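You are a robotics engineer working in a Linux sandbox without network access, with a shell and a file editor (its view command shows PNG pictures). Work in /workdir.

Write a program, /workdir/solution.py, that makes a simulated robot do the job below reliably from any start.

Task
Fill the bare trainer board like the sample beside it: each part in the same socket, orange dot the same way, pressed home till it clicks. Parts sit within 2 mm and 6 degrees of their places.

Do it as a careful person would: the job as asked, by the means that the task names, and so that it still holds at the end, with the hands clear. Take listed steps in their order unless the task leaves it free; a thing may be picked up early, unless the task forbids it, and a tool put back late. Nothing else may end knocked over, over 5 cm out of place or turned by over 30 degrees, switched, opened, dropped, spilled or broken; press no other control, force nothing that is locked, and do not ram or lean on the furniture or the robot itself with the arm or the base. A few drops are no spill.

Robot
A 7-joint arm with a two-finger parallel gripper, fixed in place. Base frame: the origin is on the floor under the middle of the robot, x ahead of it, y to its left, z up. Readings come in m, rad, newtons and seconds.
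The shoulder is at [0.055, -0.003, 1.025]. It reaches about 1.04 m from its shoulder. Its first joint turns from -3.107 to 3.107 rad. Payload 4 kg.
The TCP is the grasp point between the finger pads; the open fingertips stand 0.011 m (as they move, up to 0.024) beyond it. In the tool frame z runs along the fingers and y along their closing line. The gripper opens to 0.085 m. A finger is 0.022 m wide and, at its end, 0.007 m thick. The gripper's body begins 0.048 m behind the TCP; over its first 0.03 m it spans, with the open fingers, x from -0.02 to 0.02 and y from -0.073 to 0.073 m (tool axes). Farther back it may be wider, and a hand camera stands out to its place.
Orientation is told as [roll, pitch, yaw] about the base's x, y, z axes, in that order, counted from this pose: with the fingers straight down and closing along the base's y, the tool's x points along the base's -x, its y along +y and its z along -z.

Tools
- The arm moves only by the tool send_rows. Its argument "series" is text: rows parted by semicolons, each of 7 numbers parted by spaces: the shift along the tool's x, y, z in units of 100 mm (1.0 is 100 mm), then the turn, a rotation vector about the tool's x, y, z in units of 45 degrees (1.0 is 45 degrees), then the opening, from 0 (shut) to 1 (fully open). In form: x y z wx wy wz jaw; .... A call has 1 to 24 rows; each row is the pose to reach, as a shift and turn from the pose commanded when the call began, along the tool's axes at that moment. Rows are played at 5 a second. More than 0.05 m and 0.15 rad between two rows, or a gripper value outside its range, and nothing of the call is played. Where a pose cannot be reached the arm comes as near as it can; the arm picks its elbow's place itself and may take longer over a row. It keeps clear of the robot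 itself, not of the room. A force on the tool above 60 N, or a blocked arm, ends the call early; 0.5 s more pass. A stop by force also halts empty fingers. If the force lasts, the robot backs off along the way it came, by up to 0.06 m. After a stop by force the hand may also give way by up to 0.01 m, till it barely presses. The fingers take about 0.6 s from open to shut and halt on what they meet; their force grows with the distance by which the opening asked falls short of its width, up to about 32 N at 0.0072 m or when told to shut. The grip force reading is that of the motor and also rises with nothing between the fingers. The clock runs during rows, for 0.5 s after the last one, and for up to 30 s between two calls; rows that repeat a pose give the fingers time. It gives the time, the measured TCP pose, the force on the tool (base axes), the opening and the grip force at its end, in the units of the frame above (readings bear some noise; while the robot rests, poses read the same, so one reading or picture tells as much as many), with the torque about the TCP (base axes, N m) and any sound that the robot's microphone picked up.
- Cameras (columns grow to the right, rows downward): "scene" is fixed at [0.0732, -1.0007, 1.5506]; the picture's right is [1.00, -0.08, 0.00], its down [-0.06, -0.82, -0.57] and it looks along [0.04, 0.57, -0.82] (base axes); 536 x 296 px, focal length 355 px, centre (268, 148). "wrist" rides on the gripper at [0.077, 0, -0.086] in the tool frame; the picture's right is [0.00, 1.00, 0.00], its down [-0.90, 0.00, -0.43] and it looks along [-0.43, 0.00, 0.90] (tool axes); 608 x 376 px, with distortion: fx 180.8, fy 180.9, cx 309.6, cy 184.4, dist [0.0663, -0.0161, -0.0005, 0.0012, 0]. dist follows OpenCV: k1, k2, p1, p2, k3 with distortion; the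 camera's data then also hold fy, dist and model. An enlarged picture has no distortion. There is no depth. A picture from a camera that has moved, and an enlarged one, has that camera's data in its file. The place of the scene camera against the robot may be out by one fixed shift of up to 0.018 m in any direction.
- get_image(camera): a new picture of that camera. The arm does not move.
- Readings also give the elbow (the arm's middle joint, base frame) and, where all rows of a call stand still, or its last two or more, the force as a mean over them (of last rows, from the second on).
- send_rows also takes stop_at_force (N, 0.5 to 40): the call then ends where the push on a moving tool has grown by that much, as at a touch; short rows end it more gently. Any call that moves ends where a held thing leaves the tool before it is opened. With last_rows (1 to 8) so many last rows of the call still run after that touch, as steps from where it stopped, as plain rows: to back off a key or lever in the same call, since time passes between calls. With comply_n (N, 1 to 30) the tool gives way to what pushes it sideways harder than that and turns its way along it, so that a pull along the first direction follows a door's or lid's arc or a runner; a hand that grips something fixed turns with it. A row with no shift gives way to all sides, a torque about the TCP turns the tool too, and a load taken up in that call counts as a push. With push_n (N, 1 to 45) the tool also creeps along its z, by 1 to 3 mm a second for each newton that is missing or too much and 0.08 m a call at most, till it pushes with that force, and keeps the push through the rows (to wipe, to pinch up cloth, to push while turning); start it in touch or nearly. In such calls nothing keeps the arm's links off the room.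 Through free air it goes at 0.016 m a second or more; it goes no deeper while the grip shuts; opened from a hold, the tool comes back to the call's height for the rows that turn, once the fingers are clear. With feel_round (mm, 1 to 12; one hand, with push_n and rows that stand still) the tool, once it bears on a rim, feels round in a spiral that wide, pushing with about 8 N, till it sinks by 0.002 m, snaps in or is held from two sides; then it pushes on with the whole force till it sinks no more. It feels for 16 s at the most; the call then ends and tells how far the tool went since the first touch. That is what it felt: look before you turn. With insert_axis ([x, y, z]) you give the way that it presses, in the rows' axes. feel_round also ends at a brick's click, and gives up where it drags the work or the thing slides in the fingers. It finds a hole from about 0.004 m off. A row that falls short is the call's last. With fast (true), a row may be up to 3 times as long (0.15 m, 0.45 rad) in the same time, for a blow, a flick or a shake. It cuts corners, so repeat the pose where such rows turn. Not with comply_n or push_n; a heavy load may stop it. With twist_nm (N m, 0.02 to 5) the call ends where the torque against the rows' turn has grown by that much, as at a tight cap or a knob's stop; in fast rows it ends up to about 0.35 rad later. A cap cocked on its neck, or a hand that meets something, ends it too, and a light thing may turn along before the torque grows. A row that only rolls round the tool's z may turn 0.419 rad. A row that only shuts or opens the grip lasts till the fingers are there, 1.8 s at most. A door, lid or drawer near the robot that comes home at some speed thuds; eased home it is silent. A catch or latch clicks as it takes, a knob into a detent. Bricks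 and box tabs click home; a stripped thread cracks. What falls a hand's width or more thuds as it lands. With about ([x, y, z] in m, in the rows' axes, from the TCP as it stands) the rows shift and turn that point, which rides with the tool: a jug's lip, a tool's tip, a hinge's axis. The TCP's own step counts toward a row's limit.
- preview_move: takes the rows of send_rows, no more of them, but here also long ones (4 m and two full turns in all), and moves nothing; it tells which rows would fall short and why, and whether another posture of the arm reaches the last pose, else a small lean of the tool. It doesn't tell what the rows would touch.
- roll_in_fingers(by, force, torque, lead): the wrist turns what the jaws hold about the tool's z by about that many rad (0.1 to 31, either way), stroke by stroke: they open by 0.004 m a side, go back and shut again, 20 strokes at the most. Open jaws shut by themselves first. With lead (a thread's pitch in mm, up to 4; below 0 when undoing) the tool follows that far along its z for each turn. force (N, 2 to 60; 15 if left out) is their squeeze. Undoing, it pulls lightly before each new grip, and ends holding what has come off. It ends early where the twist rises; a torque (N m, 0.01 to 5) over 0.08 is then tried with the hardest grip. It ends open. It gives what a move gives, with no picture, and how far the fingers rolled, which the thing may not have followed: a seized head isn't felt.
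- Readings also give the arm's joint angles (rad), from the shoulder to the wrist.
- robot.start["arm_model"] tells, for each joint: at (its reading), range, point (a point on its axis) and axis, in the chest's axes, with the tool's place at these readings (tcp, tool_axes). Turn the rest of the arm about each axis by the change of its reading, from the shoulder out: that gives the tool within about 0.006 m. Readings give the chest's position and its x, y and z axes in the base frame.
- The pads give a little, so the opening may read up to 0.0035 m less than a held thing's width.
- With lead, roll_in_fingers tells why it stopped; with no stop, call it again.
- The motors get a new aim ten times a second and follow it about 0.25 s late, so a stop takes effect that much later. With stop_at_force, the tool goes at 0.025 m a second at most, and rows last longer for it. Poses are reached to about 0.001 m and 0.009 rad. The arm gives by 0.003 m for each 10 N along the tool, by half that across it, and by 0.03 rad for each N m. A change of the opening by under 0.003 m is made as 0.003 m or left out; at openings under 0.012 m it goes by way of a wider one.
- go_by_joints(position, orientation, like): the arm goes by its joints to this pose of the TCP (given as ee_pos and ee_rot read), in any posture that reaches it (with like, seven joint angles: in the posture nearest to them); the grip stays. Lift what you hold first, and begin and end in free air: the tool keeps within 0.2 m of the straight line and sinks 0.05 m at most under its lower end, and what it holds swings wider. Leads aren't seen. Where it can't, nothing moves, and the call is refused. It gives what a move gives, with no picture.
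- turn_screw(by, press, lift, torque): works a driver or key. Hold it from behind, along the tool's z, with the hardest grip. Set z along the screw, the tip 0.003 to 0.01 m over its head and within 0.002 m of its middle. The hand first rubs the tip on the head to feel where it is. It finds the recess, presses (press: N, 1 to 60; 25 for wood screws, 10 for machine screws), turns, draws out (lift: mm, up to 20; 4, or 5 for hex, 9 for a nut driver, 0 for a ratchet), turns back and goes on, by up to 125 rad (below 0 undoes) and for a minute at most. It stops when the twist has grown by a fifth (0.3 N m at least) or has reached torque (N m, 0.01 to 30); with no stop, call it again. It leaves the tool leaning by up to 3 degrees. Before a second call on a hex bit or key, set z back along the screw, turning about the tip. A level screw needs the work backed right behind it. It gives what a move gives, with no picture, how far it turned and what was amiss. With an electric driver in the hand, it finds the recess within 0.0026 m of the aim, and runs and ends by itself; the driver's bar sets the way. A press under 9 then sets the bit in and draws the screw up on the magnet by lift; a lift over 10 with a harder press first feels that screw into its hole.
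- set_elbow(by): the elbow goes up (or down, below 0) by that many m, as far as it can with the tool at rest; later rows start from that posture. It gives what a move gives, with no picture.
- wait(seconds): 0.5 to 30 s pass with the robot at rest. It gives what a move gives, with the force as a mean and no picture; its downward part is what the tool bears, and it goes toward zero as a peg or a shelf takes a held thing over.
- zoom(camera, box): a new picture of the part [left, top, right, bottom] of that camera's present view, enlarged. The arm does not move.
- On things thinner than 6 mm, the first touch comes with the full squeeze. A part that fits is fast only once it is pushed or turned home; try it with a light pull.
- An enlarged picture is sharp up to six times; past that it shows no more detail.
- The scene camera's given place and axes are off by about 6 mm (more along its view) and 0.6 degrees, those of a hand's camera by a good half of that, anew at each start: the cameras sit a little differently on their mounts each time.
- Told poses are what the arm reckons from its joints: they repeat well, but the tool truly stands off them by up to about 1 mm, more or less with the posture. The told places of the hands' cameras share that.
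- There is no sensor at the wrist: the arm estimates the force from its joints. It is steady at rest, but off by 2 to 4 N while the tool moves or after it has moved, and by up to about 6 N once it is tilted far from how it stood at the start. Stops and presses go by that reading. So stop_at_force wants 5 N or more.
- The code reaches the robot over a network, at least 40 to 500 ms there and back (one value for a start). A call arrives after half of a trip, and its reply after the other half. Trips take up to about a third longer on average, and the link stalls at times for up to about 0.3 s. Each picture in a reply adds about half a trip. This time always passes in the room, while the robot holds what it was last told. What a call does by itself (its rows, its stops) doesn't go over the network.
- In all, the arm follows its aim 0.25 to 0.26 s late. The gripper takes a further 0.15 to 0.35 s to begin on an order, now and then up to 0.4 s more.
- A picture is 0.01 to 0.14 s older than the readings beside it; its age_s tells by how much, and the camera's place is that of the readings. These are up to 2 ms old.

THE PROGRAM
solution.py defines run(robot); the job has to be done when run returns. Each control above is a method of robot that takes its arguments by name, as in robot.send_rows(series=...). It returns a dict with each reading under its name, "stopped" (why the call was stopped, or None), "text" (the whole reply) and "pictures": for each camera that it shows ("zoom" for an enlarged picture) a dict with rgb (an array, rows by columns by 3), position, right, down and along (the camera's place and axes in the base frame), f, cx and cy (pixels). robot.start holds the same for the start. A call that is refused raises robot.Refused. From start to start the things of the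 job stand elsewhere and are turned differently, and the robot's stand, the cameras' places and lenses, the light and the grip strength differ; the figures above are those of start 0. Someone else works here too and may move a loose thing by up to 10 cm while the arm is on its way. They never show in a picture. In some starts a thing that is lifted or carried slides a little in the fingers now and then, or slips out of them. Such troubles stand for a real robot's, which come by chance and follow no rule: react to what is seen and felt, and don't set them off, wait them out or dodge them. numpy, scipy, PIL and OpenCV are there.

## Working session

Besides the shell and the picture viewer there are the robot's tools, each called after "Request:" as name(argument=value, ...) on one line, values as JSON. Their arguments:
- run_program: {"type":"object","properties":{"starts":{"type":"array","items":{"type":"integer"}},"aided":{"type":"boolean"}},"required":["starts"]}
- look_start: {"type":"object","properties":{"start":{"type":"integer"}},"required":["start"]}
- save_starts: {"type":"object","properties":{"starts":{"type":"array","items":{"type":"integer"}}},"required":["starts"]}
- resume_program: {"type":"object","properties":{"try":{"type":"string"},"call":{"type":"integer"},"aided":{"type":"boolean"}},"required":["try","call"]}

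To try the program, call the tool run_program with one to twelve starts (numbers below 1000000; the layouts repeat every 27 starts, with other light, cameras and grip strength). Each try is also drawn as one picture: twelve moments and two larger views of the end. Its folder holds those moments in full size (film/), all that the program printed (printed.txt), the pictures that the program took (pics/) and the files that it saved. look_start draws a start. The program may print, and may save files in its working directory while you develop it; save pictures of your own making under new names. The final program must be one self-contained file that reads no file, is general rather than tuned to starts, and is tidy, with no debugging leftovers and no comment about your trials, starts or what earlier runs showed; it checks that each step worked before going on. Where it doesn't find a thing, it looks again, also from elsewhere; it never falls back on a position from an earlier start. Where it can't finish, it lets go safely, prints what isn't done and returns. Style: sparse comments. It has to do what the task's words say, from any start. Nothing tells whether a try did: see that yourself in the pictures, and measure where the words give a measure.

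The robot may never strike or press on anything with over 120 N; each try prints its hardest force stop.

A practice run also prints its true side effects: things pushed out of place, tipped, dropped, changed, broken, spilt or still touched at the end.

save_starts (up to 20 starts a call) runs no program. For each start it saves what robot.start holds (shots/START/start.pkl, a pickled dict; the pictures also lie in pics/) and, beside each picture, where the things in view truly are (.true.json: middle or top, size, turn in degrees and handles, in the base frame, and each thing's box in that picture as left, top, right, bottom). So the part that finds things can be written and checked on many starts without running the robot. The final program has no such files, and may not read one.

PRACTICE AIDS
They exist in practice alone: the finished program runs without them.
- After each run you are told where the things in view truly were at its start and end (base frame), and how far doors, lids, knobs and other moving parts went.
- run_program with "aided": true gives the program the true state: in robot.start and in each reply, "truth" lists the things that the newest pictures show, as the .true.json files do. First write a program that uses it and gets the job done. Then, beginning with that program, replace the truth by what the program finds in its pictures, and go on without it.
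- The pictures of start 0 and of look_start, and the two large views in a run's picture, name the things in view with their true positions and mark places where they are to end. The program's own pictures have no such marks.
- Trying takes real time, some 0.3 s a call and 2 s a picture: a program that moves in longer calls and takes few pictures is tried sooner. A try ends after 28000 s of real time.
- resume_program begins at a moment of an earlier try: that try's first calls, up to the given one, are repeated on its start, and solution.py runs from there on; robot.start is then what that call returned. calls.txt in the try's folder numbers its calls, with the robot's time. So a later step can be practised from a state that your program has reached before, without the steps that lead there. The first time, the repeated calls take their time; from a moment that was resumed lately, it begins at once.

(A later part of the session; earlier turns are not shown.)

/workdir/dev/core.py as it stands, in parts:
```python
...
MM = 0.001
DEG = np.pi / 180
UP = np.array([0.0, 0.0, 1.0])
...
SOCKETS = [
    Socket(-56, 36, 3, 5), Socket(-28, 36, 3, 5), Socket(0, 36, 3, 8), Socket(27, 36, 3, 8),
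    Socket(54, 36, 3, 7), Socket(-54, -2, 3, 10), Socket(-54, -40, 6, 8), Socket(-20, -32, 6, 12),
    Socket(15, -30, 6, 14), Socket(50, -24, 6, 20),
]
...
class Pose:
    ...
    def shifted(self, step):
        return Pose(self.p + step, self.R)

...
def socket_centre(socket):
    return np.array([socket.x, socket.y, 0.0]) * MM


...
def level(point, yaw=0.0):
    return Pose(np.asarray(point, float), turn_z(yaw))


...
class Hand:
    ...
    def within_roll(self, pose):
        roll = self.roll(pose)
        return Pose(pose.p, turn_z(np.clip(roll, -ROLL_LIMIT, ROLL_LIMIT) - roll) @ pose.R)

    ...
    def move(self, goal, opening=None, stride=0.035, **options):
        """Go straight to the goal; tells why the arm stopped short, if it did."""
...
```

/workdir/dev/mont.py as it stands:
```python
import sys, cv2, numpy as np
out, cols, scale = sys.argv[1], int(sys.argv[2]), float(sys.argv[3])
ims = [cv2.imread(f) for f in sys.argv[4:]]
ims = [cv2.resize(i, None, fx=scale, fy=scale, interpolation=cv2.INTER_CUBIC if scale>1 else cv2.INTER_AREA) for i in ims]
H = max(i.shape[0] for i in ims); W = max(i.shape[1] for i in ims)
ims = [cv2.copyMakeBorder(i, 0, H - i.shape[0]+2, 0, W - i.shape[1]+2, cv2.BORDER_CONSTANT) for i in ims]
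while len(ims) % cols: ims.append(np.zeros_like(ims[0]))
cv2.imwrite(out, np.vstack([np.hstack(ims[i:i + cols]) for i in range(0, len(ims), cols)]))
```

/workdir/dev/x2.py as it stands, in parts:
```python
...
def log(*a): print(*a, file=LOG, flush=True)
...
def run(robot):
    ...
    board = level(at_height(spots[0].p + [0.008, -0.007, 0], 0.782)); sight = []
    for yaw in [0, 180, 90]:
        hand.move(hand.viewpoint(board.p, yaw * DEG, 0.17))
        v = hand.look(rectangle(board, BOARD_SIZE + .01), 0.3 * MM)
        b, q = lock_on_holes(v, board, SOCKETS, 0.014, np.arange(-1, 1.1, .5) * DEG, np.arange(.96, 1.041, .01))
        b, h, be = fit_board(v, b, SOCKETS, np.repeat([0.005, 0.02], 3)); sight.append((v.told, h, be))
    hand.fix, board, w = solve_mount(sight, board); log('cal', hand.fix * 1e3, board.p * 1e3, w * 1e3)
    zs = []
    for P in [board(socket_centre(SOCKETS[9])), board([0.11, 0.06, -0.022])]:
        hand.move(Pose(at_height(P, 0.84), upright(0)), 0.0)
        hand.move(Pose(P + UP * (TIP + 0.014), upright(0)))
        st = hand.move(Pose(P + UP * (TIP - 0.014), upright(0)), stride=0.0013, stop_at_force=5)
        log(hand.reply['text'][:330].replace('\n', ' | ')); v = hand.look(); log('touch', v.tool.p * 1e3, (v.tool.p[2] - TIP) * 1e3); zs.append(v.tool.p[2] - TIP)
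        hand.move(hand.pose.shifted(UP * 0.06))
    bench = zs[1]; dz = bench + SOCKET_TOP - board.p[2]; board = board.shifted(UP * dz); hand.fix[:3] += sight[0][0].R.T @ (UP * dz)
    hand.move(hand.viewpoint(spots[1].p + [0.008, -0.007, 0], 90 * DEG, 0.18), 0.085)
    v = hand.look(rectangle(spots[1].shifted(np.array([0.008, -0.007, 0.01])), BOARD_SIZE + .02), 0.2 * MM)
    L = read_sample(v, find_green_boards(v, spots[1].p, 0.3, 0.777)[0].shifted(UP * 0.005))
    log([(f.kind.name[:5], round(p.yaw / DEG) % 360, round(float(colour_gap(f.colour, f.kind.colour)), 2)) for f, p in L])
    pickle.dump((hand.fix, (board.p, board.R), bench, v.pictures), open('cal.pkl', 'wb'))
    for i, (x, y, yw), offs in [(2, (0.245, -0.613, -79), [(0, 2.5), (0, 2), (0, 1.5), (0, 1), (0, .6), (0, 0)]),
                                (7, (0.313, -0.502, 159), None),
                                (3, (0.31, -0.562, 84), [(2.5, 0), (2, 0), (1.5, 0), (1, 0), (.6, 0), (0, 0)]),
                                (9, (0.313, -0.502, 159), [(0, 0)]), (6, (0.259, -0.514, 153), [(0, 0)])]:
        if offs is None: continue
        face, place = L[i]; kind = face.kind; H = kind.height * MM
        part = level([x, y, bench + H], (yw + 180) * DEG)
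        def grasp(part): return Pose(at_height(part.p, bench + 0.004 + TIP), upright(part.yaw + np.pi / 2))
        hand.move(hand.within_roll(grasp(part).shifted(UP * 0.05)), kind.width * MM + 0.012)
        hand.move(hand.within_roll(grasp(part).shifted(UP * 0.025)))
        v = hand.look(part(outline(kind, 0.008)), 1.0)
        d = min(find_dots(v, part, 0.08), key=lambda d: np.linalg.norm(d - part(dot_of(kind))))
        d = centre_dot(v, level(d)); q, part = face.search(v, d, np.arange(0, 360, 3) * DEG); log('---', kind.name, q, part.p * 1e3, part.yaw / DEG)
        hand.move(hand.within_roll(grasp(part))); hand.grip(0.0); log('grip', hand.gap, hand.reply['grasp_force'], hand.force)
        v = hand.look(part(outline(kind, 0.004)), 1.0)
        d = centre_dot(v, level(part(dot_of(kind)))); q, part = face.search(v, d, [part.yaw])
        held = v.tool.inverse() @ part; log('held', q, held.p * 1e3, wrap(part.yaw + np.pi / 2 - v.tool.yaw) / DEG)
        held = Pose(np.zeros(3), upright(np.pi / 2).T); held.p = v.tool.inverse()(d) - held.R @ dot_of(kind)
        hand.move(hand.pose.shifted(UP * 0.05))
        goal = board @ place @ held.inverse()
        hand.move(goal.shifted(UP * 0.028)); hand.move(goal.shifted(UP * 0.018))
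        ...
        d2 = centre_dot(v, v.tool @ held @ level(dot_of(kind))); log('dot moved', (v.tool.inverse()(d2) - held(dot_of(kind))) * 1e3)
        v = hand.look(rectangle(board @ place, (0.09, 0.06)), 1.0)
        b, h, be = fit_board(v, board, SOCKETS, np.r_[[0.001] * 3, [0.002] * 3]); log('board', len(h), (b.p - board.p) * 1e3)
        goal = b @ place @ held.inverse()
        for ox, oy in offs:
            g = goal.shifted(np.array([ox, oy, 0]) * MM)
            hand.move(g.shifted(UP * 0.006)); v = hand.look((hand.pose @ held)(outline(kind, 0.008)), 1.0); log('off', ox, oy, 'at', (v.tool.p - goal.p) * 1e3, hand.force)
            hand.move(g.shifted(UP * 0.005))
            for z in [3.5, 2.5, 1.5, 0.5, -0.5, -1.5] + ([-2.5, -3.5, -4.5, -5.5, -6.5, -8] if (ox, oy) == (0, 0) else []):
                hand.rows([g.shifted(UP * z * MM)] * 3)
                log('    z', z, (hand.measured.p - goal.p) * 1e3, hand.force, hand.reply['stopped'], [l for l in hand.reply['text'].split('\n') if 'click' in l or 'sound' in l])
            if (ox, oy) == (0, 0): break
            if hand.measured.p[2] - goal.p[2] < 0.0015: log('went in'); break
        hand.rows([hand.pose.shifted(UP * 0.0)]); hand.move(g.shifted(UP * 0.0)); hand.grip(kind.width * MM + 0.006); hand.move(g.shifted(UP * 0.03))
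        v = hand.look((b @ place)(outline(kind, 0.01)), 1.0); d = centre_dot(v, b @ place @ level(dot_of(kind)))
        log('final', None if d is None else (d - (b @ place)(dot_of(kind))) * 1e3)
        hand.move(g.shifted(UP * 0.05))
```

```bash
cd /workdir; P=runs/008_start0/pics; python3 dev/mont.py pics/m.png 3 0.9 $(ls $P/*zoom.png | tail -7 | head -6); cd dev; python3 - <<'EOF'
s=open('x2.py').read()
s=s.replace("[(0, 2.5), (0, 2), (0, 1.5), (0, 1), (0, .6), (0, 0)]","[(0, 0)]").replace("(0.31, -0.562, 84), [(2.5, 0), (2, 0), (1.5, 0), (1, 0), (.6, 0), (0, 0)]","(0.262, -0.584, 84), [(3.5, 0), (2.8, 0), (2.1, 0), (1.5, 0), (1, 0), (0, 0)]")
s=s.replace("            if hand.measured.p[2] - goal.p[2] < 0.0015: log('went in'); break\n","")
s=s.replace("[3.5, 2.5, 1.5, 0.5, -0.5, -1.5] + ([-2.5, -3.5, -4.5, -5.5, -6.5, -8]","[3.5, 2.0, 0.5, -1.0] + ([-2.5, -3.5, -4.5, -5.5, -6.5, -8]")
s=s.replace("[l for l in hand.reply['text'].split('\\n') if 'click' in l or 'sound' in l]","{k: v for k, v in hand.reply.items() if k not in robot.start and 'allow' not in k}")
s=s.replace("    for P in [board(socket_centre(SOCKETS[9])), board([0.11, 0.06, -0.022])]:","    for P in [board([0.11, 0.06, -0.022])]:").replace("bench = zs[1]","bench = zs[0]")
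s=s.replace("        hand.move(hand.within_roll(grasp(part).shifted(UP * 0.05)), kind.width * MM + 0.012)\n","""        hand.move(hand.within_roll(grasp(part).shifted(UP * 0.05)), kind.width * MM + 0.012)
        t = [t for t in robot.get_image(camera='scene')['truth'] if t['name'].endswith(kind.name) or t['name'].startswith(kind.name[:5])][0]
        part = level([*t['centre'][:2], bench + H], (t['yaw'] + 180) * DEG)
        hand.move(hand.within_roll(grasp(part).shifted(UP * 0.05)))
""")
open('x2.py','w').write(s)
EOF
cat core.py x2.py > ../solution.py
```

```text
(no output)
```

View /workdir/pics/m.png

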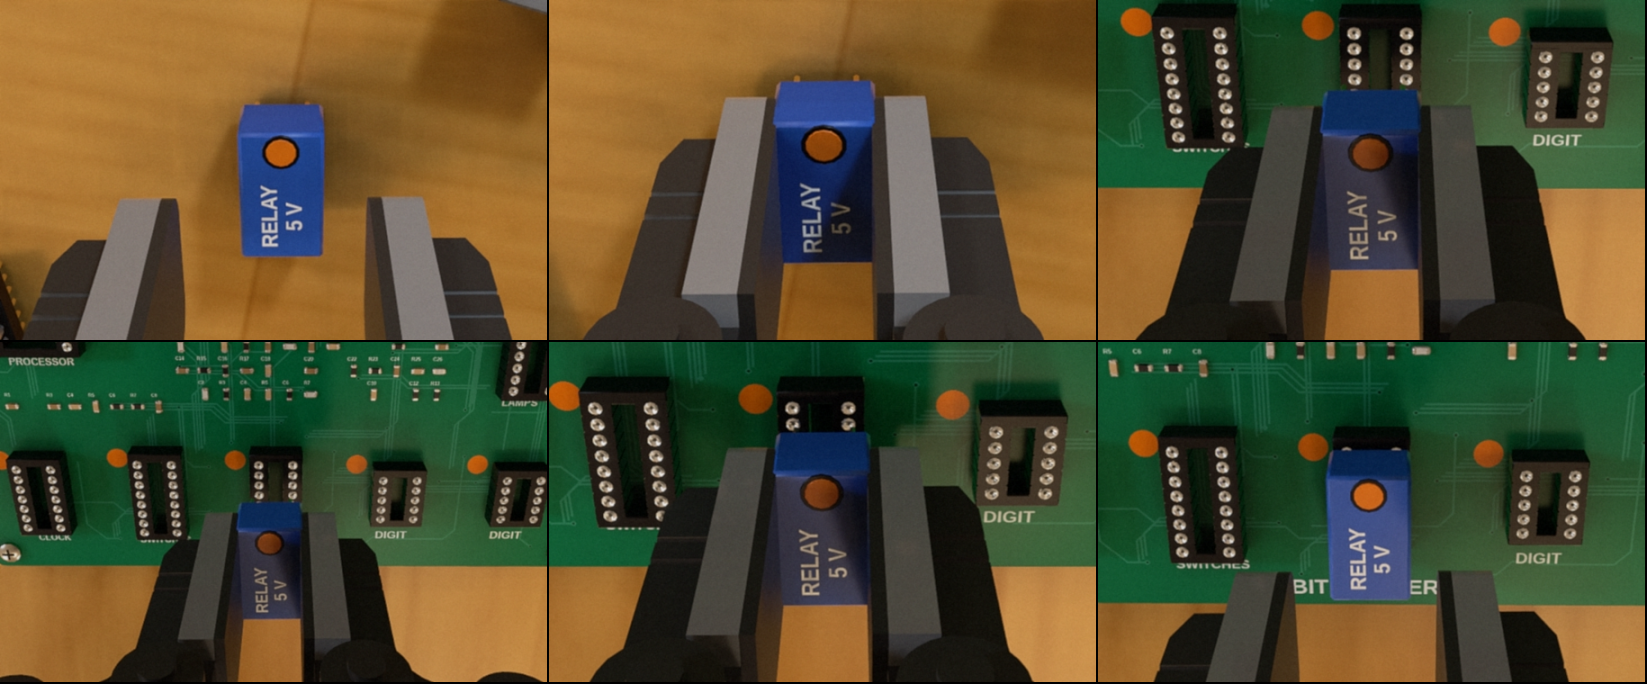

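Request:
run_program(starts=[0], aided=true)

```text
start 0: the program ran to its end; ended at 218 s after 194 calls; force stops 0; side effects: none; picture: runs/009_start0/film.png
truly, at the start (base frame, m): white ceramic chip middle [0.313, -0.502, 0.766], turned 159.0 degrees; purple boot chip middle [0.198, -0.569, 0.766], turned -69.0 degrees; black carrier chip middle [0.335, -0.651, 0.766], turned 54.0 degrees; battery module middle [0.259, -0.514, 0.767], turned 153.0 degrees; lamp bar middle [0.083, -0.764, 0.767], turned 175.0 degrees; clock oscillator middle [0.236, -0.697, 0.767], turned 64.0 degrees; switch block middle [0.31, -0.562, 0.767], turned 84.0 degrees; tape relay middle [0.245, -0.613, 0.767], turned -79.0 degrees; digit display middle [0.286, -0.644, 0.767], turned -7.0 degrees; digit display middle [0.214, -0.747, 0.767], turned 47.0 degrees; bare trainer board middle [0.04, -0.585, 0.771], turned 180.0 degrees; debug probe middle [0.346, -0.728, 0.764], turned 180.0 degrees
truly, at the end (base frame, m): white ceramic chip middle [0.092, -0.609, 0.785], turned -180.0 degrees; purple boot chip middle [0.198, -0.569, 0.766], turned -69.0 degrees; black carrier chip middle [0.335, -0.651, 0.766], turned 54.0 degrees; battery module middle [-0.012, -0.625, 0.786], turned -180.0 degrees; lamp bar middle [0.083, -0.764, 0.767], turned 175.0 degrees; clock oscillator middle [0.236, -0.697, 0.767], turned 64.0 degrees; switch block middle [0.069, -0.549, 0.786], turned -180.0 degrees; digit display middle [0.286, -0.644, 0.767], turned -7.0 degrees; digit display middle [0.214, -0.747, 0.767], turned 47.0 degrees; bare trainer board middle [0.04, -0.585, 0.771], turned 180.0 degrees; flux brush middle [0.04, -0.719, 0.766], turned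 180.0 degrees; dead logic chip middle [-0.07, -0.745, 0.768], turned 175.0 degrees; dead logic chip middle [-0.09, -0.747, 0.768], turned -179.0 degrees; scrap tray middle [-0.09, -0.745, 0.77], turned 180.0 degrees; finished sample board middle [-0.153, -0.566, 0.776], turned 175.0 degrees; dead logic chip middle [-0.11, -0.749, 0.768], turned -173.0 degrees
```

```bash
cd /workdir; tail -n +4 $(ls -d runs/* | tail -1)/log.txt | sed 's/None {}//'
```

```text
[('digit', 0, 0.15), ('digit', 0, 0.16), ('relay', 0, 0.48), ('switc', 0, 0.41), ('oscil', 0, 0.15), ('lamp ', 0, 0.18), ('batte', 0, 0.19), ('black', 0, 0.06), ('purpl', 0, 0.16), ('white', 0, 0.1)]
--- relay 0.67676145 [ 244.64 -613.38  772.43] -258.99999999999994
grip 0.0124 31.6 [ 0.1  1.  -0.2]
held 0.48060942 [-0.25  0.25 14.86] 0.6028626283992179
dot moved [-0.02  0.06  0.  ]
board 62 [-0.16  0.45 -0.2 ]
off 0 0 at [-0.13  0.1   5.82] [-0.4  0.8  0.2]
    z 3.5 [-0.13 -0.62  3.02] [-0.2  0.2  1.4] None {'mean force': [-0.13, 0.2, 1.05]}
    z 2.0 [-0.33 -0.52  1.92] [-0.7 -0.8  0.7] None {'mean force': [-0.68, -0.79, 0.65]}
    z 0.5 [ 0.07 -0.42  0.72] [-0.1 -0.4  2.7] None {'mean force': [-0.03, -0.16, 2.77]}
    z -1.0 [ 0.07 -0.42  0.62] [0.  0.3 5.1] None {'mean force': [0.0, 0.4, 5.03]}
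    z -2.5 [ 0.07 -0.42  0.62] [0.  1.6 8.4] None {'mean force': [0.02, 1.59, 8.23]}
    z -3.5 [ 0.07 -0.42  0.52] [ 0.   2.2 10.1] None {'mean force': [0.0, 2.25, 10.02]}
    z -4.5 [ 0.07 -0.42  0.52] [ 0.   2.8 11.8] None {'mean force': [0.03, 2.87, 11.67]}
    z -5.5 [ 0.07 -0.42  0.52] [ 0.1  2.8 11.8] None {'mean force': [0.07, 2.85, 11.83]}
    z -6.5 [ 0.07 -0.42  0.52] [ 0.1  3.4 13.5] None {'mean force': [0.08, 3.48, 13.47]}
    z -8 [ 0.07 -0.42  0.42] [ 0.   4.8 16.8] None {'mean force': [0.04, 4.81, 16.88]}
final [0.1  0.18 0.  ]
--- switch block 0.7567898 [ 310.12 -562.07  772.43] -95.24999999999997
grip 0.0124 31.6 [-0.3  0.6  0.1]
held 0.08842212 [-0.27  0.26 14.93] 0.8993887204251432
dot moved [0.03 0.08 0.  ]
board 33 [-0.25  0.06 -0.3 ]
off 3.5 0 at [ 3.1  -0.23  5.92] [ 0.2 -0.8 -0.3]
    z 3.5 [4.04 0.38 3.57] [-1.   0.5 -0.4] None {'mean force': [-1.11, 0.36, -0.57]}
    z 2.0 [3.74 0.18 2.37] [0.4 1.  1.3] None {'mean force': [0.34, 1.0, 0.55]}
    z 0.5 [3.74 0.18 2.37] [0.4 1.7 3.8] None {'mean force': [0.41, 1.68, 3.69]}
    z -1.0 [3.74 0.08 2.27] [0.4 2.2 5.5] None {'mean force': [0.41, 2.24, 5.43]}
off 2.8 0 at [3.2  0.42 6.24] [ 0.2  0.  -1.8]
    z 3.5 [ 2.44 -0.32  3.17] [-0.8  1.3  0.4] None {'mean force': [-0.75, 1.23, 0.29]}
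    z 2.0 [ 2.34 -0.52  2.57] [-1.1  2.1  3.6] None {'mean force': [-1.17, 2.02, 2.98]}
    z 0.5 [ 2.34 -0.52  2.57] [-1.2  2.8  5.4] None {'mean force': [-1.19, 2.77, 5.47]}
    z -1.0 [ 2.34 -0.52  2.57] [-1.2  4.   8.8] None {'mean force': [-1.2, 4.03, 8.77]}
off 2.1 0 at [ 1.66 -0.4   5.64] [-0.1  1.3 -0.7]
    z 3.5 [1.54 0.08 4.17] [ 0.4 -0.1 -1.1] None {'mean force': [0.39, -0.1, -1.13]}
    z 2.0 [0.74 0.18 1.97] [-1.3  0.2  0.2] None {'mean force': [-0.69, 0.02, 0.26]}
    z 0.5 [0.84 0.08 1.87] [-2.1  0.6  1.5] None {'mean force': [-2.02, 0.66, 1.68]}
    z -1.0 [0.74 0.08 1.47] [-1.8  0.8  2.9] None {'mean force': [-2.01, 1.26, 3.29]}
off 1.5 0 at [2.13 0.2  6.71] [-0.9 -0.9 -1. ]
    z 3.5 [ 0.74 -0.02  3.17] [-1.3  0.5 -0.3] None {'mean force': [-1.23, 0.45, -0.27]}
    z 2.0 [ 0.54 -0.02  0.97] [-0.5  0.1  0.5] None {'mean force': [-0.47, 0.08, 0.55]}
    z 0.5 [ 0.44 -0.12  0.57] [0.  0.1 2.2] None {'mean force': [-0.09, 0.23, 2.0]}
    z -1.0 [ 0.44 -0.12  0.57] [-0.1  0.9  4.8] None {'mean force': [-0.02, 0.92, 4.83]}
off 1 0 at [ 1.03 -0.38  5.86] [-0.2 -0.1  0. ]
    z 3.5 [ 0.54 -0.02  3.57] [ 1.8 -0.2 -0.3] None {'mean force': [1.76, -0.15, -0.33]}
    z 2.0 [0.44 0.68 1.57] [ 0.4 -0.3  0.8] None {'mean force': [0.6, -0.3, 0.94]}
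    z 0.5 [0.44 0.48 0.47] [0.2 0.2 1.3] None {'mean force': [0.13, 0.19, 1.03]}
    z -1.0 [0.44 0.28 0.47] [0.2 0.8 4.2] None {'mean force': [0.18, 0.92, 4.17]}
off 0 0 at [-0.31  0.22  5.73] [ 1.  -0.6 -2. ]
    z 3.5 [-0.56 -0.12  3.37] [ 0.1  1.1 -0.3] None {'mean force': [0.02, 1.08, -0.39]}
    z 2.0 [-0.36  0.28  2.07] [ 0.7  1.  -1.3] None {'mean force': [0.93, 1.17, -1.15]}
    z 0.5 [-0.06 -0.02  0.57] [1.2 0.4 0.5] None {'mean force': [1.0, 0.72, 0.28]}
    z -1.0 [-0.06 -0.02  0.57] [1.  0.8 2.5] None {'mean force': [1.01, 0.87, 2.23]}
    z -2.5 [-0.06 -0.02  0.47] [0.9 2.  5.8] None {'mean force': [0.91, 2.08, 5.82]}
    z -3.5 [-0.06 -0.02  0.47] [0.8 2.7 7.5] None {'mean force': [0.87, 2.69, 7.5]}
    z -4.5 [ 0.04 -0.02  0.47] [0.9 3.2 9.1] None {'mean force': [0.85, 3.32, 9.13]}
    z -5.5 [ 0.04 -0.02  0.37] [ 0.8  3.9 10.9] None {'mean force': [0.8, 3.96, 10.85]}
    z -6.5 [ 0.04 -0.02  0.37] [ 0.7  4.6 12.4] None {'mean force': [0.75, 4.58, 12.52]}
    z -8 [ 0.04 -0.02  0.37] [ 0.8  5.2 14.1] None {'mean force': [0.74, 5.17, 14.14]}
final [0.42 0.68 0.  ]
--- white chip 0.87955606 [ 312.15 -502.95  770.93] -21.50000000000005
grip 0.0176 31.4 [-0.9  0.   0. ]
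held 0.46665952 [ 0.07  0.09 15.8 ] 0.021645000183978042
dot moved [-0.01  0.03 -0.  ]
board 35 [-0.35  0.16 -0.46]
off 0 0 at [ 0.09 -0.58  6.04] [-0.7  1.   1.1]
    z 3.5 [-0.55  0.07  3.7 ] [ 0.1 -0.2  0.8] None {'mean force': [0.07, -0.11, 0.77]}
    z 2.0 [-0.25 -0.23  1.8 ] [ 1.7 -1.5  1.3] None {'mean force': [1.3, -1.11, 1.2]}
    z 0.5 [-0.15 -0.23  0.9 ] [ 1.5 -1.5  2. ] None {'mean force': [1.56, -1.32, 1.84]}
    z -1.0 [-0.05 -0.23  0.8 ] [ 1.3 -0.9  3.8] None {'mean force': [1.34, -0.79, 3.49]}
    z -2.5 [-0.05 -0.53  0.7 ] [ 1.2 -0.1  6.9] None {'mean force': [1.17, 0.1, 6.96]}
    z -3.5 [-0.15 -0.53  0.7 ] [ 2.  -0.7  7.8] None {'mean force': [2.01, -0.76, 7.88]}
    z -4.5 [-0.05 -0.63  0.7 ] [ 1.1 -0.1  9.4] None {'mean force': [1.07, -0.05, 9.4]}
    z -5.5 [-0.15 -0.63  0.7 ] [ 2.   0.6 10.9] None {'mean force': [1.93, 0.62, 10.9]}
    z -6.5 [-0.05 -0.63  0.6 ] [ 1.   1.3 12.4] None {'mean force': [1.08, 1.36, 12.36]}
    z -8 [-0.15 -0.63  0.6 ] [ 1.9  1.8 13.9] None {'mean force': [1.82, 1.9, 13.82]}
final [0.33 0.21 0.  ]
--- battery module 0.76570153 [ 258.12 -514.32  772.43] -26.250000000000007
grip 0.018 31.9 [0.6 1.6 0.2]
held 0.32184362 [-0.48  0.26 15.23] -0.15248618514947576
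dot moved [-0.03  0.    0.  ]
board 49 [-0.58  0.45 -0.43]
off 0 0 at [0.2  0.14 6.92] [ 1.  -0.5  0.1]
    z 3.5 [-0.35 -0.02  3.23] [1.3 0.  0.8] None {'mean force': [1.32, -0.05, 0.75]}
    z 2.0 [-0.15 -0.02  1.33] [0.6 0.5 2.2] None {'mean force': [0.64, 0.45, 2.11]}
    z 0.5 [-0.15 -0.22  0.93] [ 0.4 -0.4  3.6] None {'mean force': [0.33, -0.22, 3.45]}
    z -1.0 [-0.15 -0.22  0.93] [0.4 0.6 6.1] None {'mean force': [0.42, 0.55, 6.04]}
    z -2.5 [-0.15 -0.22  0.83] [0.6 1.8 9. ] None {'mean force': [0.54, 1.87, 8.89]}
    z -3.5 [-0.15 -0.22  0.83] [ 0.6  2.5 10.4] None {'mean force': [0.63, 2.48, 10.41]}
    z -4.5 [-0.15 -0.22  0.83] [ 0.7  3.1 11.9] None {'mean force': [0.65, 3.03, 11.73]}
    z -5.5 [-0.15 -0.22  0.83] [ 0.8  3.7 13.4] None {'mean force': [0.74, 3.69, 13.24]}
    z -6.5 [-0.25 -0.42  0.53] [ 0.8  4.3 14.8] None {'mean force': [0.79, 4.21, 14.46]}
    z -8 [-0.15 -0.42  0.53] [ 0.8  5.  16.3] None {'mean force': [0.87, 5.01, 16.27]}
final [ 0.13  0.17 -0.  ]
```

```bash
cd /workdir; sed -n '50,70p' runs/009_start0/calls.txt | tr '\n' ';'; cd dev; cat > x3.py <<'EOF'
def run(robot):
    np.set_printoptions(precision=1, suppress=True)
    print(list(robot.start.keys()))
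    for k in range(12):
        r = robot.send_rows(series='0 0 0.015 0 0 0 0; 0 0 0.015 0 0 0 0; 0 0 0.015 0 0 0 0')
        print(r['ee_pos'], r['ft_force'], r['stopped'], {k: v for k, v in r.items() if k not in ('text','time','ee_pos','ee_rot','ft_force','moment','finger_gap','grasp_force','joint angles','elbow','chest position','chest axes','truth','pictures','stopped','mean force') and 'allow' not in k})
        if r['ft_force'][2] > 38: break
    print(r['text'][-300:])
    robot.zoom(camera='wrist', box=[259, 200, 360, 263])
EOF
cat core.py x3.py > ../solution.py
```

```text
50 61.4 s send_rows;51 62.6 s send_rows;52 63.9 s send_rows;53 65.1 s send_rows;54 66.3 s send_rows;55 67.5 s send_rows;56 68.7 s send_rows;57 69.9 s send_rows;58 70.7 s send_rows;59 71.8 s send_rows;60 73.6 s send_rows;61 74.6 s send_rows;62 74.7 s zoom;63 75.8 s send_rows;64 79.4 s send_rows;65 79.5 s get_image;66 80.8 s send_rows;67 81.8 s send_rows;68 81.9 s zoom;69 83.2 s send_rows;70 85.2 s send_rows;
```

```bash
cd /workdir; ls dev runs; cat dev/a_geo.py
```

```text
dev:
a_geo.py
b_vis.py
base.py
c_hand.py
core.py
fix0.npy
mont.py
t1.py
t2.py
t3.py
t4.py
t5.py
tops.npy
v.py
x1.py
x2.py
x3.py

runs:
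002_start1
003_start0
004_start1
004_start10
004_start11
004_start12
004_start2
004_start3
004_start4
004_start5
004_start6
004_start7
004_start8
004_start9
005_start0
006_start0
007_start0
007_start12
007_start13
007_start3
007_start5
007_start7
008_start0
009_start0
"""Fill the bare trainer board like the sample that lies beside it."""
from collections import namedtuple
from dataclasses import dataclass

import cv2
import numpy as np
from scipy.optimize import least_squares, linear_sum_assignment, minimize
from scipy.spatial import cKDTree
from scipy.spatial.transform import Rotation

MM = 0.001
DEG = np.pi / 180
UP = np.array([0.0, 0.0, 1.0])
DOWN = np.diag([-1.0, 1.0, -1.0])

# The kit, in mm. A part's y runs from its dot end to its other end, and its origin is mid-top.
Kind = namedtuple("Kind", "name width length height face dot rows pins colour")
KINDS = [
    Kind("digit display", 12.7, 19.0, 13.0, 12.7, 6.7, 3, 5, (120, 95, 80)),
    Kind("relay", 12.0, 20.8, 13.0, 12.0, 7.6, 3, 8, (40, 65, 135)),
    Kind("switch block", 12.0, 21.8, 13.0, 12.0, 8.1, 3, 8, (180, 30, 22)),
    Kind("oscillator", 13.0, 20.6, 13.0, 11.0, 7.3, 3, 7, (165, 135, 105)),
    Kind("lamp bar", 12.0, 25.4, 13.0, 12.0, 9.9, 3, 10, (70, 140, 50)),
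    Kind("battery module", 18.0, 21.2, 13.0, 18.0, 7.8, 6, 8, (205, 155, 10)),
    Kind("black chip", 18.0, 30.8, 11.5, 13.6, 12.6, 6, 12, (42, 30, 25)),
    Kind("purple chip", 18.0, 35.8, 11.5, 13.6, 15.1, 6, 14, (100, 48, 85)),
    Kind("white chip", 18.0, 50.8, 11.5, 13.6, 22.6, 6, 20, (190, 160, 135)),
]
Socket = namedtuple("Socket", "x y rows pins")
SOCKETS = [
    Socket(-56, 36, 3, 5), Socket(-28, 36, 3, 5), Socket(0, 36, 3, 8), Socket(27, 36, 3, 8),
    Socket(54, 36, 3, 7), Socket(-54, -2, 3, 10), Socket(-54, -40, 6, 8), Socket(-20, -32, 6, 12),
    Socket(15, -30, 6, 14), Socket(50, -24, 6, 20),
]
PITCH = 2.54 * MM
PIN = 3.0 * MM
DOT_RADIUS = 2.2 * MM
BOARD_SIZE = np.array([0.150, 0.122])
SOCKET_TOP = 0.022
NOMINAL_BENCH = 0.76

# The hand, in m.
WRIST_TO_TCP = 0.3095
ARM_SPAN = 0.724
ROLL_LIMIT = 3.04
TIP = 0.024
FULL_OPENING = 0.085
FINGER_WIDTH = 0.022


class Trouble(Exception):
    """A step did not work."""


def wrap(angle):
    return (angle + np.pi) % (2 * np.pi) - np.pi


def turn(vector):
    return Rotation.from_rotvec(vector).as_matrix()


def turn_z(angle):
    return turn([0.0, 0.0, angle])


def heading(vector):
    return np.arctan2(vector[1], vector[0])


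def at_height(point, z):
    return np.array([point[0], point[1], z])


def upright(yaw):
    return turn_z(yaw) @ DOWN


@dataclass
class Pose:
    p: np.ndarray
    R: np.ndarray

    def __matmul__(self, other):
        return Pose(self.p + self.R @ other.p, self.R @ other.R)

    def __call__(self, points):
        return np.asarray(points, float) @ self.R.T + self.p

    def inverse(self):
        return Pose(-self.R.T @ self.p, self.R.T)

    def nudged(self, step):
        return self @ Pose(np.asarray(step[:3], float), turn(step[3:6]))

    def shifted(self, step):
        return Pose(self.p + step, self.R)

    @property
    def yaw(self):
        return heading(self.R[:, 1]) - np.pi / 2

    @property
    def tilt(self):
        return np.arccos(min(1.0, abs(self.R[2, 2])))


CAMERA_MOUNT = Pose(np.array([0.0767, 0.0, -0.0861]), turn([0.0, -25.5 * DEG, 0.0]) @ turn_z(np.pi / 2))


def socket_centre(socket):
    return np.array([socket.x, socket.y, 0.0]) * MM


def socket_holes(sockets):
    return np.array([socket_centre(s) + np.array([side * s.rows, 2 * i + 1 - s.pins, 0]) * PITCH / 2
                     for s in sockets for side in (-1, 1) for i in range(s.pins)])


def dot_of(kind):
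    return np.array([0.0, -kind.dot * MM, 0.0])


def outline(kind, margin=0.0):
    x, y = kind.width * MM / 2 + margin, kind.length * MM / 2 + margin
    return np.array([[a * x, b * y, z] for a in (-1, 1) for b in (-1, 1) for z in (0, -kind.height * MM)])


def camera_pose(picture):
    u, _, v = np.linalg.svd(np.array([picture[k] for k in ("right", "down", "along")], float).T)
    return Pose(np.array(picture["position"], float), u @ v)


def to_pixels(picture, local):
    xy = local[..., :2] / np.maximum(local[..., 2:], 1e-3)
    if picture.get("dist") is not None:
        r2 = np.minimum((xy ** 2).sum(-1, keepdims=True), 4.0)
        xy = xy * (1 + picture["dist"][0] * r2 + picture["dist"][1] * r2 ** 2)
    return xy * picture["f"] + [picture["cx"], picture["cy"]]


class View:
    """Pictures taken from one place, with the correction of the camera's mount."""

    def __init__(self, pictures, fix=np.zeros(6)):
        self.pictures = pictures
        self.told = camera_pose(pictures[0])
        self.camera = self.told.nudged(fix)
        self.tool = self.told @ CAMERA_MOUNT.inverse()

    def colours(self, points):
        """RGB at a 2-D array of points; NaN where no picture shows them."""
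        local = self.camera.inverse()(points)
        total = np.zeros(points.shape, np.float32)
        weight = np.zeros(points.shape[:2] + (1,), np.float32)
        for picture in self.pictures:
            uv = to_pixels(picture, local).astype(np.float32)
            h, w = picture["rgb"].shape[:2]
            inside = np.minimum(np.minimum(uv[..., 0], w - 1 - uv[..., 0]),
                                np.minimum(uv[..., 1], h - 1 - uv[..., 1]))
            share = np.clip(inside - 1, 0, 20)[..., None]
            if share.any():
                total += share * cv2.remap(picture["rgb"].astype(np.float32), uv, None, cv2.INTER_LINEAR)
                weight += share
        return total / np.where(weight > 0, weight, np.nan)

    def onto(self, points, z):
        """Where the sight lines through the points meet the height z."""
        ray = np.asarray(points) - self.camera.p
        return self.camera.p + ray * (z - self.camera.p[2]) / ray[..., 2:]


class Plan:
    """A view redrawn to scale on the x-y plane of a pose."""

    def __init__(self, view, pose, size, step):
        self.pose, self.step = pose, step
        self.half = np.round(np.broadcast_to(size, 2) / step / 2).astype(int)
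        x, y = np.meshgrid(np.arange(2 * self.half[0] + 1), np.arange(2 * self.half[1] + 1))
        rgb = view.colours(self.points(np.stack([x, y], -1)))
        self.seen = ~np.isnan(rgb[..., 0])
        self.rgb = np.nan_to_num(rgb)

    def points(self, pixels):
        xy = (np.asarray(pixels, float) - self.half) * self.step
        return xy @ self.pose.R[:, :2].T + self.pose.p

    def pixels(self, points):
        return self.pose.inverse()(points)[..., :2] / self.step + self.half

    def blur(self, image, sigma):
        return cv2.GaussianBlur(image, (0, 0), sigma / self.step)

    def peaks(self, image, floor, apart):
        n = int(apart / self.step) * 2 + 1
        core = cv2.erode(self.seen.astype(np.uint8), np.ones((n, n)), borderValue=0) > 0
        y, x = np.nonzero((image >= cv2.dilate(image, np.ones((n, n)))) & (image > floor) & core)
        offsets = [(a - b) / np.minimum(2 * (a + b - 2 * image[y, x]), -1e-9)
                   for a, b in ((image[y, x - 1], image[y, x + 1]), (image[y - 1, x], image[y + 1, x]))]
        return np.stack([x + offsets[0], y + offsets[1]], -1)


def level(point, yaw=0.0):
    return Pose(np.asarray(point, float), turn_z(yaw))
```

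```bash
cd /workdir; cat dev/b_vis.py
```

```text
def find_green_boards(view, centre, size, z):
    """Poses of board-sized green rectangles, the best fit first."""
    plan = Plan(view, level(at_height(centre, z)), size, 1.0 * MM)
    r, g, b = np.moveaxis(plan.blur(plan.rgb, 1 * MM), -1, 0)
    green = ((g > 1.15 * r + 4) & (g > 1.1 * b)).astype(np.uint8)
    green = cv2.morphologyEx(green, cv2.MORPH_CLOSE, np.ones((7, 7)))
    found = []
    for contour in cv2.findContours(green, cv2.RETR_EXTERNAL, cv2.CHAIN_APPROX_SIMPLE)[0]:
        middle, (w, h), angle = cv2.minAreaRect(contour)
        misfit = np.abs(np.array([max(w, h), min(w, h)]) * plan.step / BOARD_SIZE - 1).max()
        if misfit < 0.35:
            found.append((misfit, level(plan.points(middle), (angle + 90 * (h > w)) * DEG)))
    return [pose for _, pose in sorted(found, key=lambda item: item[0])]


def hole_response(plan):
    pale = plan.rgb.min(-1)
    return (plan.blur(pale, 0.55 * MM) - plan.blur(pale, 1.1 * MM)) / (plan.blur(pale, 1.1 * MM) + 25)


def lock_on_holes(view, guess, sockets, reach, turns, scales):
    """The pose near guess at which the hole pattern fits best, and how well it fits."""
    step, margin = 0.3 * MM, int(reach / (0.3 * MM))
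    plan = Plan(view, guess, BOARD_SIZE + 2 * reach + 0.03, step)
    response = np.clip(hole_response(plan), 0, 0.2) * plan.seen
    holes = socket_holes(sockets)
    best = (-1.0, None)
    for angle in turns:
        for scale in scales:
            spots = np.round(plan.pixels(guess(scale * holes @ turn_z(angle).T))).astype(int)
            total = sum(response[y - margin:y + margin + 1, x - margin:x + margin + 1] for x, y in spots)
            y, x = np.unravel_index(total.argmax(), total.shape)
            if total[y, x] > best[0]:
                centre = plan.points(plan.half + [x - margin, y - margin])
                centre = view.camera.p + (centre - view.camera.p) / scale
                best = (total[y, x], Pose(centre, guess.R @ turn_z(angle)))
    return best[1], best[0] / len(holes)


def sight_holes(view, board, sockets, tolerance):
    """Holes found near their expected places: (board coordinates, bearings from the camera)."""
    holes = socket_holes(sockets)
    middle = (holes.max(0) + holes.min(0)) / 2
    plan = Plan(view, board @ level(middle), np.ptp(holes, axis=0)[:2] + 0.012, 0.125 * MM)
    spots = plan.points(plan.peaks(hole_response(plan), 0.06, 0.8 * MM))
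    if not len(spots):
        return holes[:0], np.zeros((0, 2))
    distance, nearest = cKDTree(spots).query(board(holes))
    good = distance < tolerance
    local = view.camera.inverse()(spots[nearest[good]])
    return holes[good], local[:, :2] / local[:, 2:]


def bearing_error(camera, points, bearings):
    """Sideways distance in m by which the points miss their sight lines."""
    local = camera.inverse()(points)
    return (local[:, :2] - bearings * local[:, 2:]).ravel()


def fit_board(view, board, sockets, slack):
    """Refine the board's pose on its holes; slack is the expected error on each axis."""
    start, step = board, np.zeros(6)
    for tolerance in (1.1 * MM, 0.6 * MM, 0.35 * MM):
        holes, bearings = sight_holes(view, board, sockets, tolerance)
        if len(holes) < 6:
            return None, holes, bearings
        step = least_squares(
            lambda s: np.r_[bearing_error(view.camera, start.nudged(s)(holes), bearings) / (0.08 * MM), s / slack],
            step, x_scale=1e-3, loss="soft_l1").x
        board = start.nudged(step)
    return board, holes, bearings


def solve_mount(sightings, board):
    """The camera's mount error and the board's pose from hole sightings at several yaws."""
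    def errors(x):
        pose, out = board.nudged(np.r_[x[6:9], 0, 0, x[9]]), []
        for (told, holes, bearings), own in zip(sightings, x[10:].reshape(-1, 6)):
            out.append(bearing_error(told.nudged(x[:6] + own), pose(holes), bearings) / (0.15 * MM))
            out.append(own / np.repeat([0.3 * MM, 0.001], 3))
        return np.concatenate(out + [x[:6] / np.repeat([4 * MM, 0.008], 3)])

    x = least_squares(errors, np.zeros(10 + 6 * len(sightings)), x_scale=1e-3).x
    return x[:6], board.nudged(np.r_[x[6:9], 0, 0, x[9]]), np.abs(x[10:].reshape(-1, 6)[:, :3]).max()


def is_orange(rgb):
    r, g, b = np.moveaxis(rgb, -1, 0)
    return (r > 60) & (g > 0.3 * r) & (g < 0.68 * r) & (b < 0.42 * r)


def find_dots(view, pose, size):
    """Dark-rimmed orange dots on the plane of a pose."""
    plan = Plan(view, pose, size, 0.25 * MM)
    red = plan.blur(plan.rgb[..., 0], 0.15 * MM)
    core = plan.blur(plan.rgb, 0.7 * MM)

    def around(radius, angle):
        move = np.float32([[1, 0, radius / plan.step * np.cos(angle)], [0, 1, radius / plan.step * np.sin(angle)]])
        return cv2.warpAffine(red, move, red.shape[::-1], flags=cv2.INTER_LINEAR)

    drops = np.array([around(1.5 * MM, a) - np.minimum(around(2.35 * MM, a), around(2.6 * MM, a))
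                      for a in np.arange(12) * 30 * DEG])
    score = np.sort(drops, axis=0)[:6].mean(0) / (core[..., 0] + 10) * is_orange(core)
    return plan.points(plan.peaks(plan.blur(score, 0.2 * MM), 0.05, 2.5 * MM))


def centre_dot(view, pose):
    """The exact middle of the dot that lies near a pose's origin, on that pose's plane."""
    angles = np.arange(48) * 7.5 * DEG
    spokes = np.stack([np.cos(angles), np.sin(angles), 0 * angles], -1)
    radii = np.arange(1.2, 3.1, 0.04) * MM
    design = np.c_[spokes[:, :2], np.ones(len(angles))]
    for _ in range(3):
        red = view.colours(pose(spokes[:, None] * radii[:, None]))[..., 0]
        if np.isnan(red).any():
            return None
        fall = -np.gradient(cv2.GaussianBlur(red, (0, 0), 2.0, sigmaY=0.7), axis=1)
        sharp = np.maximum(fall - 0.6 * fall.max(1, keepdims=True), 0) + 1e-9
        edge = sharp @ radii / sharp.sum(1)
        keep = np.ones(len(edge), bool)
        for _ in range(3):
            fit = np.linalg.lstsq(design[keep], edge[keep], rcond=None)[0]
            miss = np.abs(design @ fit - edge)
            keep = miss <= max(3 * np.median(miss), 0.05 * MM)
        pose = pose.nudged([fit[0], fit[1], 0, 0, 0, 0])
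    return pose.p if np.median(miss) < 0.12 * MM and abs(fit[2] - DOT_RADIUS) < 0.45 * MM else None


def face_grid(kind, step):
    x, y = (np.arange(-int(half / step), int(half / step) + 1) * step
            for half in ((kind.face / 2 - 0.7) * MM, (kind.length / 2 - 0.7) * MM))
    x, y = np.meshgrid(x, y)
    return np.stack([x, y, 0 * x], -1)


def colour_gap(a, b):
    ratio = np.log((np.asarray(a) + 12.0) / (np.asarray(b) + 12.0))
    return np.linalg.norm(ratio - ratio.mean(-1, keepdims=True), axis=-1) + 0.35 * np.abs(ratio.mean(-1))


def body_colour(view, kind, pose):
    """The colour along the long edges of a part's top, clear of its print."""
    rgb = view.colours(pose(face_grid(kind, 0.5 * MM)))[:, [0, 1, -2, -1]].reshape(-1, 3)
    return None if np.isnan(rgb).any() else np.median(rgb, axis=0)


class Face:
    """How the top of a part looks on the sample."""

    def __init__(self, view, kind, pose):
        self.kind = kind
        self.grid = face_grid(kind, 0.2 * MM)
        self.plain = np.linalg.norm(self.grid - dot_of(kind), axis=-1) > 3.2 * MM
        self.rgb = view.colours(pose(self.grid))
        self.print = self.detail(self.rgb)
        self.colour = body_colour(view, kind, pose)

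    def detail(self, rgb):
        grey = np.log(np.nan_to_num(rgb).mean(-1) + 25)
        fine = (cv2.GaussianBlur(grey, (0, 0), 1.2) - cv2.GaussianBlur(grey, (0, 0), 6))[self.plain]
        fine = fine - fine.mean()
        return fine / (np.linalg.norm(fine) + 1e-6)

    def likeness(self, view, pose):
        return float(self.print @ self.detail(view.colours(pose(self.grid))))

    def about_dot(self, dot, yaw):
        return level(dot, yaw) @ level(-dot_of(self.kind))

    def search(self, view, dot, yaws):
        """The best of these yaws for a level part with its dot there: (score, pose)."""
        plan = Plan(view, level(dot), 2.1 * self.kind.length * MM, 0.2 * MM)

        def likeness(yaw):
            uv = plan.pixels(self.about_dot(dot, yaw)(self.grid)).astype(np.float32)
            return self.print @ self.detail(cv2.remap(plan.rgb, uv, None, cv2.INTER_LINEAR))

        yaw = max(yaws, key=likeness)
        yaw = max(yaw + np.arange(-2, 2.1, 0.25) * DEG, key=likeness)
        pose = self.about_dot(dot, yaw)
        colour = body_colour(view, self.kind, pose)
        return (-1.0 if colour is None else likeness(yaw) - 0.5 * colour_gap(colour, self.colour)), pose


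def recognise(view, dot, faces, bench):
    """The face that goes with a dot seen on the bench: (score, face, pose)."""
    best = (-1.0, None, None)
    for face in faces:
        spot = view.onto(dot, bench + face.kind.height * MM)
        score, pose = face.search(view, spot, np.arange(0, 360, 3) * DEG)
        if score > best[0]:
            best = (score, face, pose)
    return best


def read_sample(view, guess):
    """For each socket, the face of the part that the sample holds and its pose on the board."""
    options = [(i, kind, level(socket_centre(s) + UP * (kind.height * MM - PIN), flip))
               for i, s in enumerate(SOCKETS) for kind in KINDS for flip in (0, np.pi)
               if (kind.rows, kind.pins) == (s.rows, s.pins)]
    marks = np.array([place(dot_of(kind)) for _, kind, place in options])
    plane = guess.shifted(UP * marks[:, 2].mean())
    dots = [centre_dot(view, Pose(d, plane.R)) for d in find_dots(view, plane, BOARD_SIZE + 0.03)]
    dots = np.array([d for d in dots if d is not None])
    if len(dots) < len(SOCKETS):
        return None
    tree = cKDTree(dots)

    def misses(pose):
        return tree.query(view.onto(pose(marks), plane.p[2]))

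    trials = [guess.nudged([x * MM, y * MM, 0, 0, 0, flip + a * DEG]) for flip in (0, np.pi)
              for a in (-3, 0, 3) for x in range(-8, 9, 2) for y in range(-8, 9, 2)]
    board = max(trials, key=lambda pose: np.exp(-(misses(pose)[0] / (2.5 * MM)) ** 2).sum())
    for tolerance in (4 * MM, 2 * MM, 1 * MM):
        distance, nearest = misses(board)
        good = distance < tolerance
        if good.sum() < len(SOCKETS) - 2:
            return None
        step = least_squares(
            lambda s: (view.onto(board.nudged(np.r_[s[:3], 0, 0, s[3]])(marks[good]), plane.p[2])
                       - dots[nearest[good]]).ravel(), np.zeros(4), loss="soft_l1", f_scale=0.2 * MM).x
        board = board.nudged(np.r_[step[:3], 0, 0, step[3]])
    distance, nearest = misses(board)
    layout = {}
    for (i, kind, place), miss, j in zip(options, distance, nearest):
        pose = board @ place
        mark = pose(dot_of(kind))
        pose = pose.shifted(view.onto(dots[j], mark[2]) - mark)
        colour = body_colour(view, kind, pose)
        if miss < 1.2 * MM and colour is not None:
            gap = colour_gap(colour, kind.colour)
            if gap < layout.get(i, (1.0,))[0]:
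                layout[i] = (gap, Face(view, kind, pose), place)
    return [layout[i][1:] for i in range(len(SOCKETS))] if len(layout) == len(SOCKETS) else None
```

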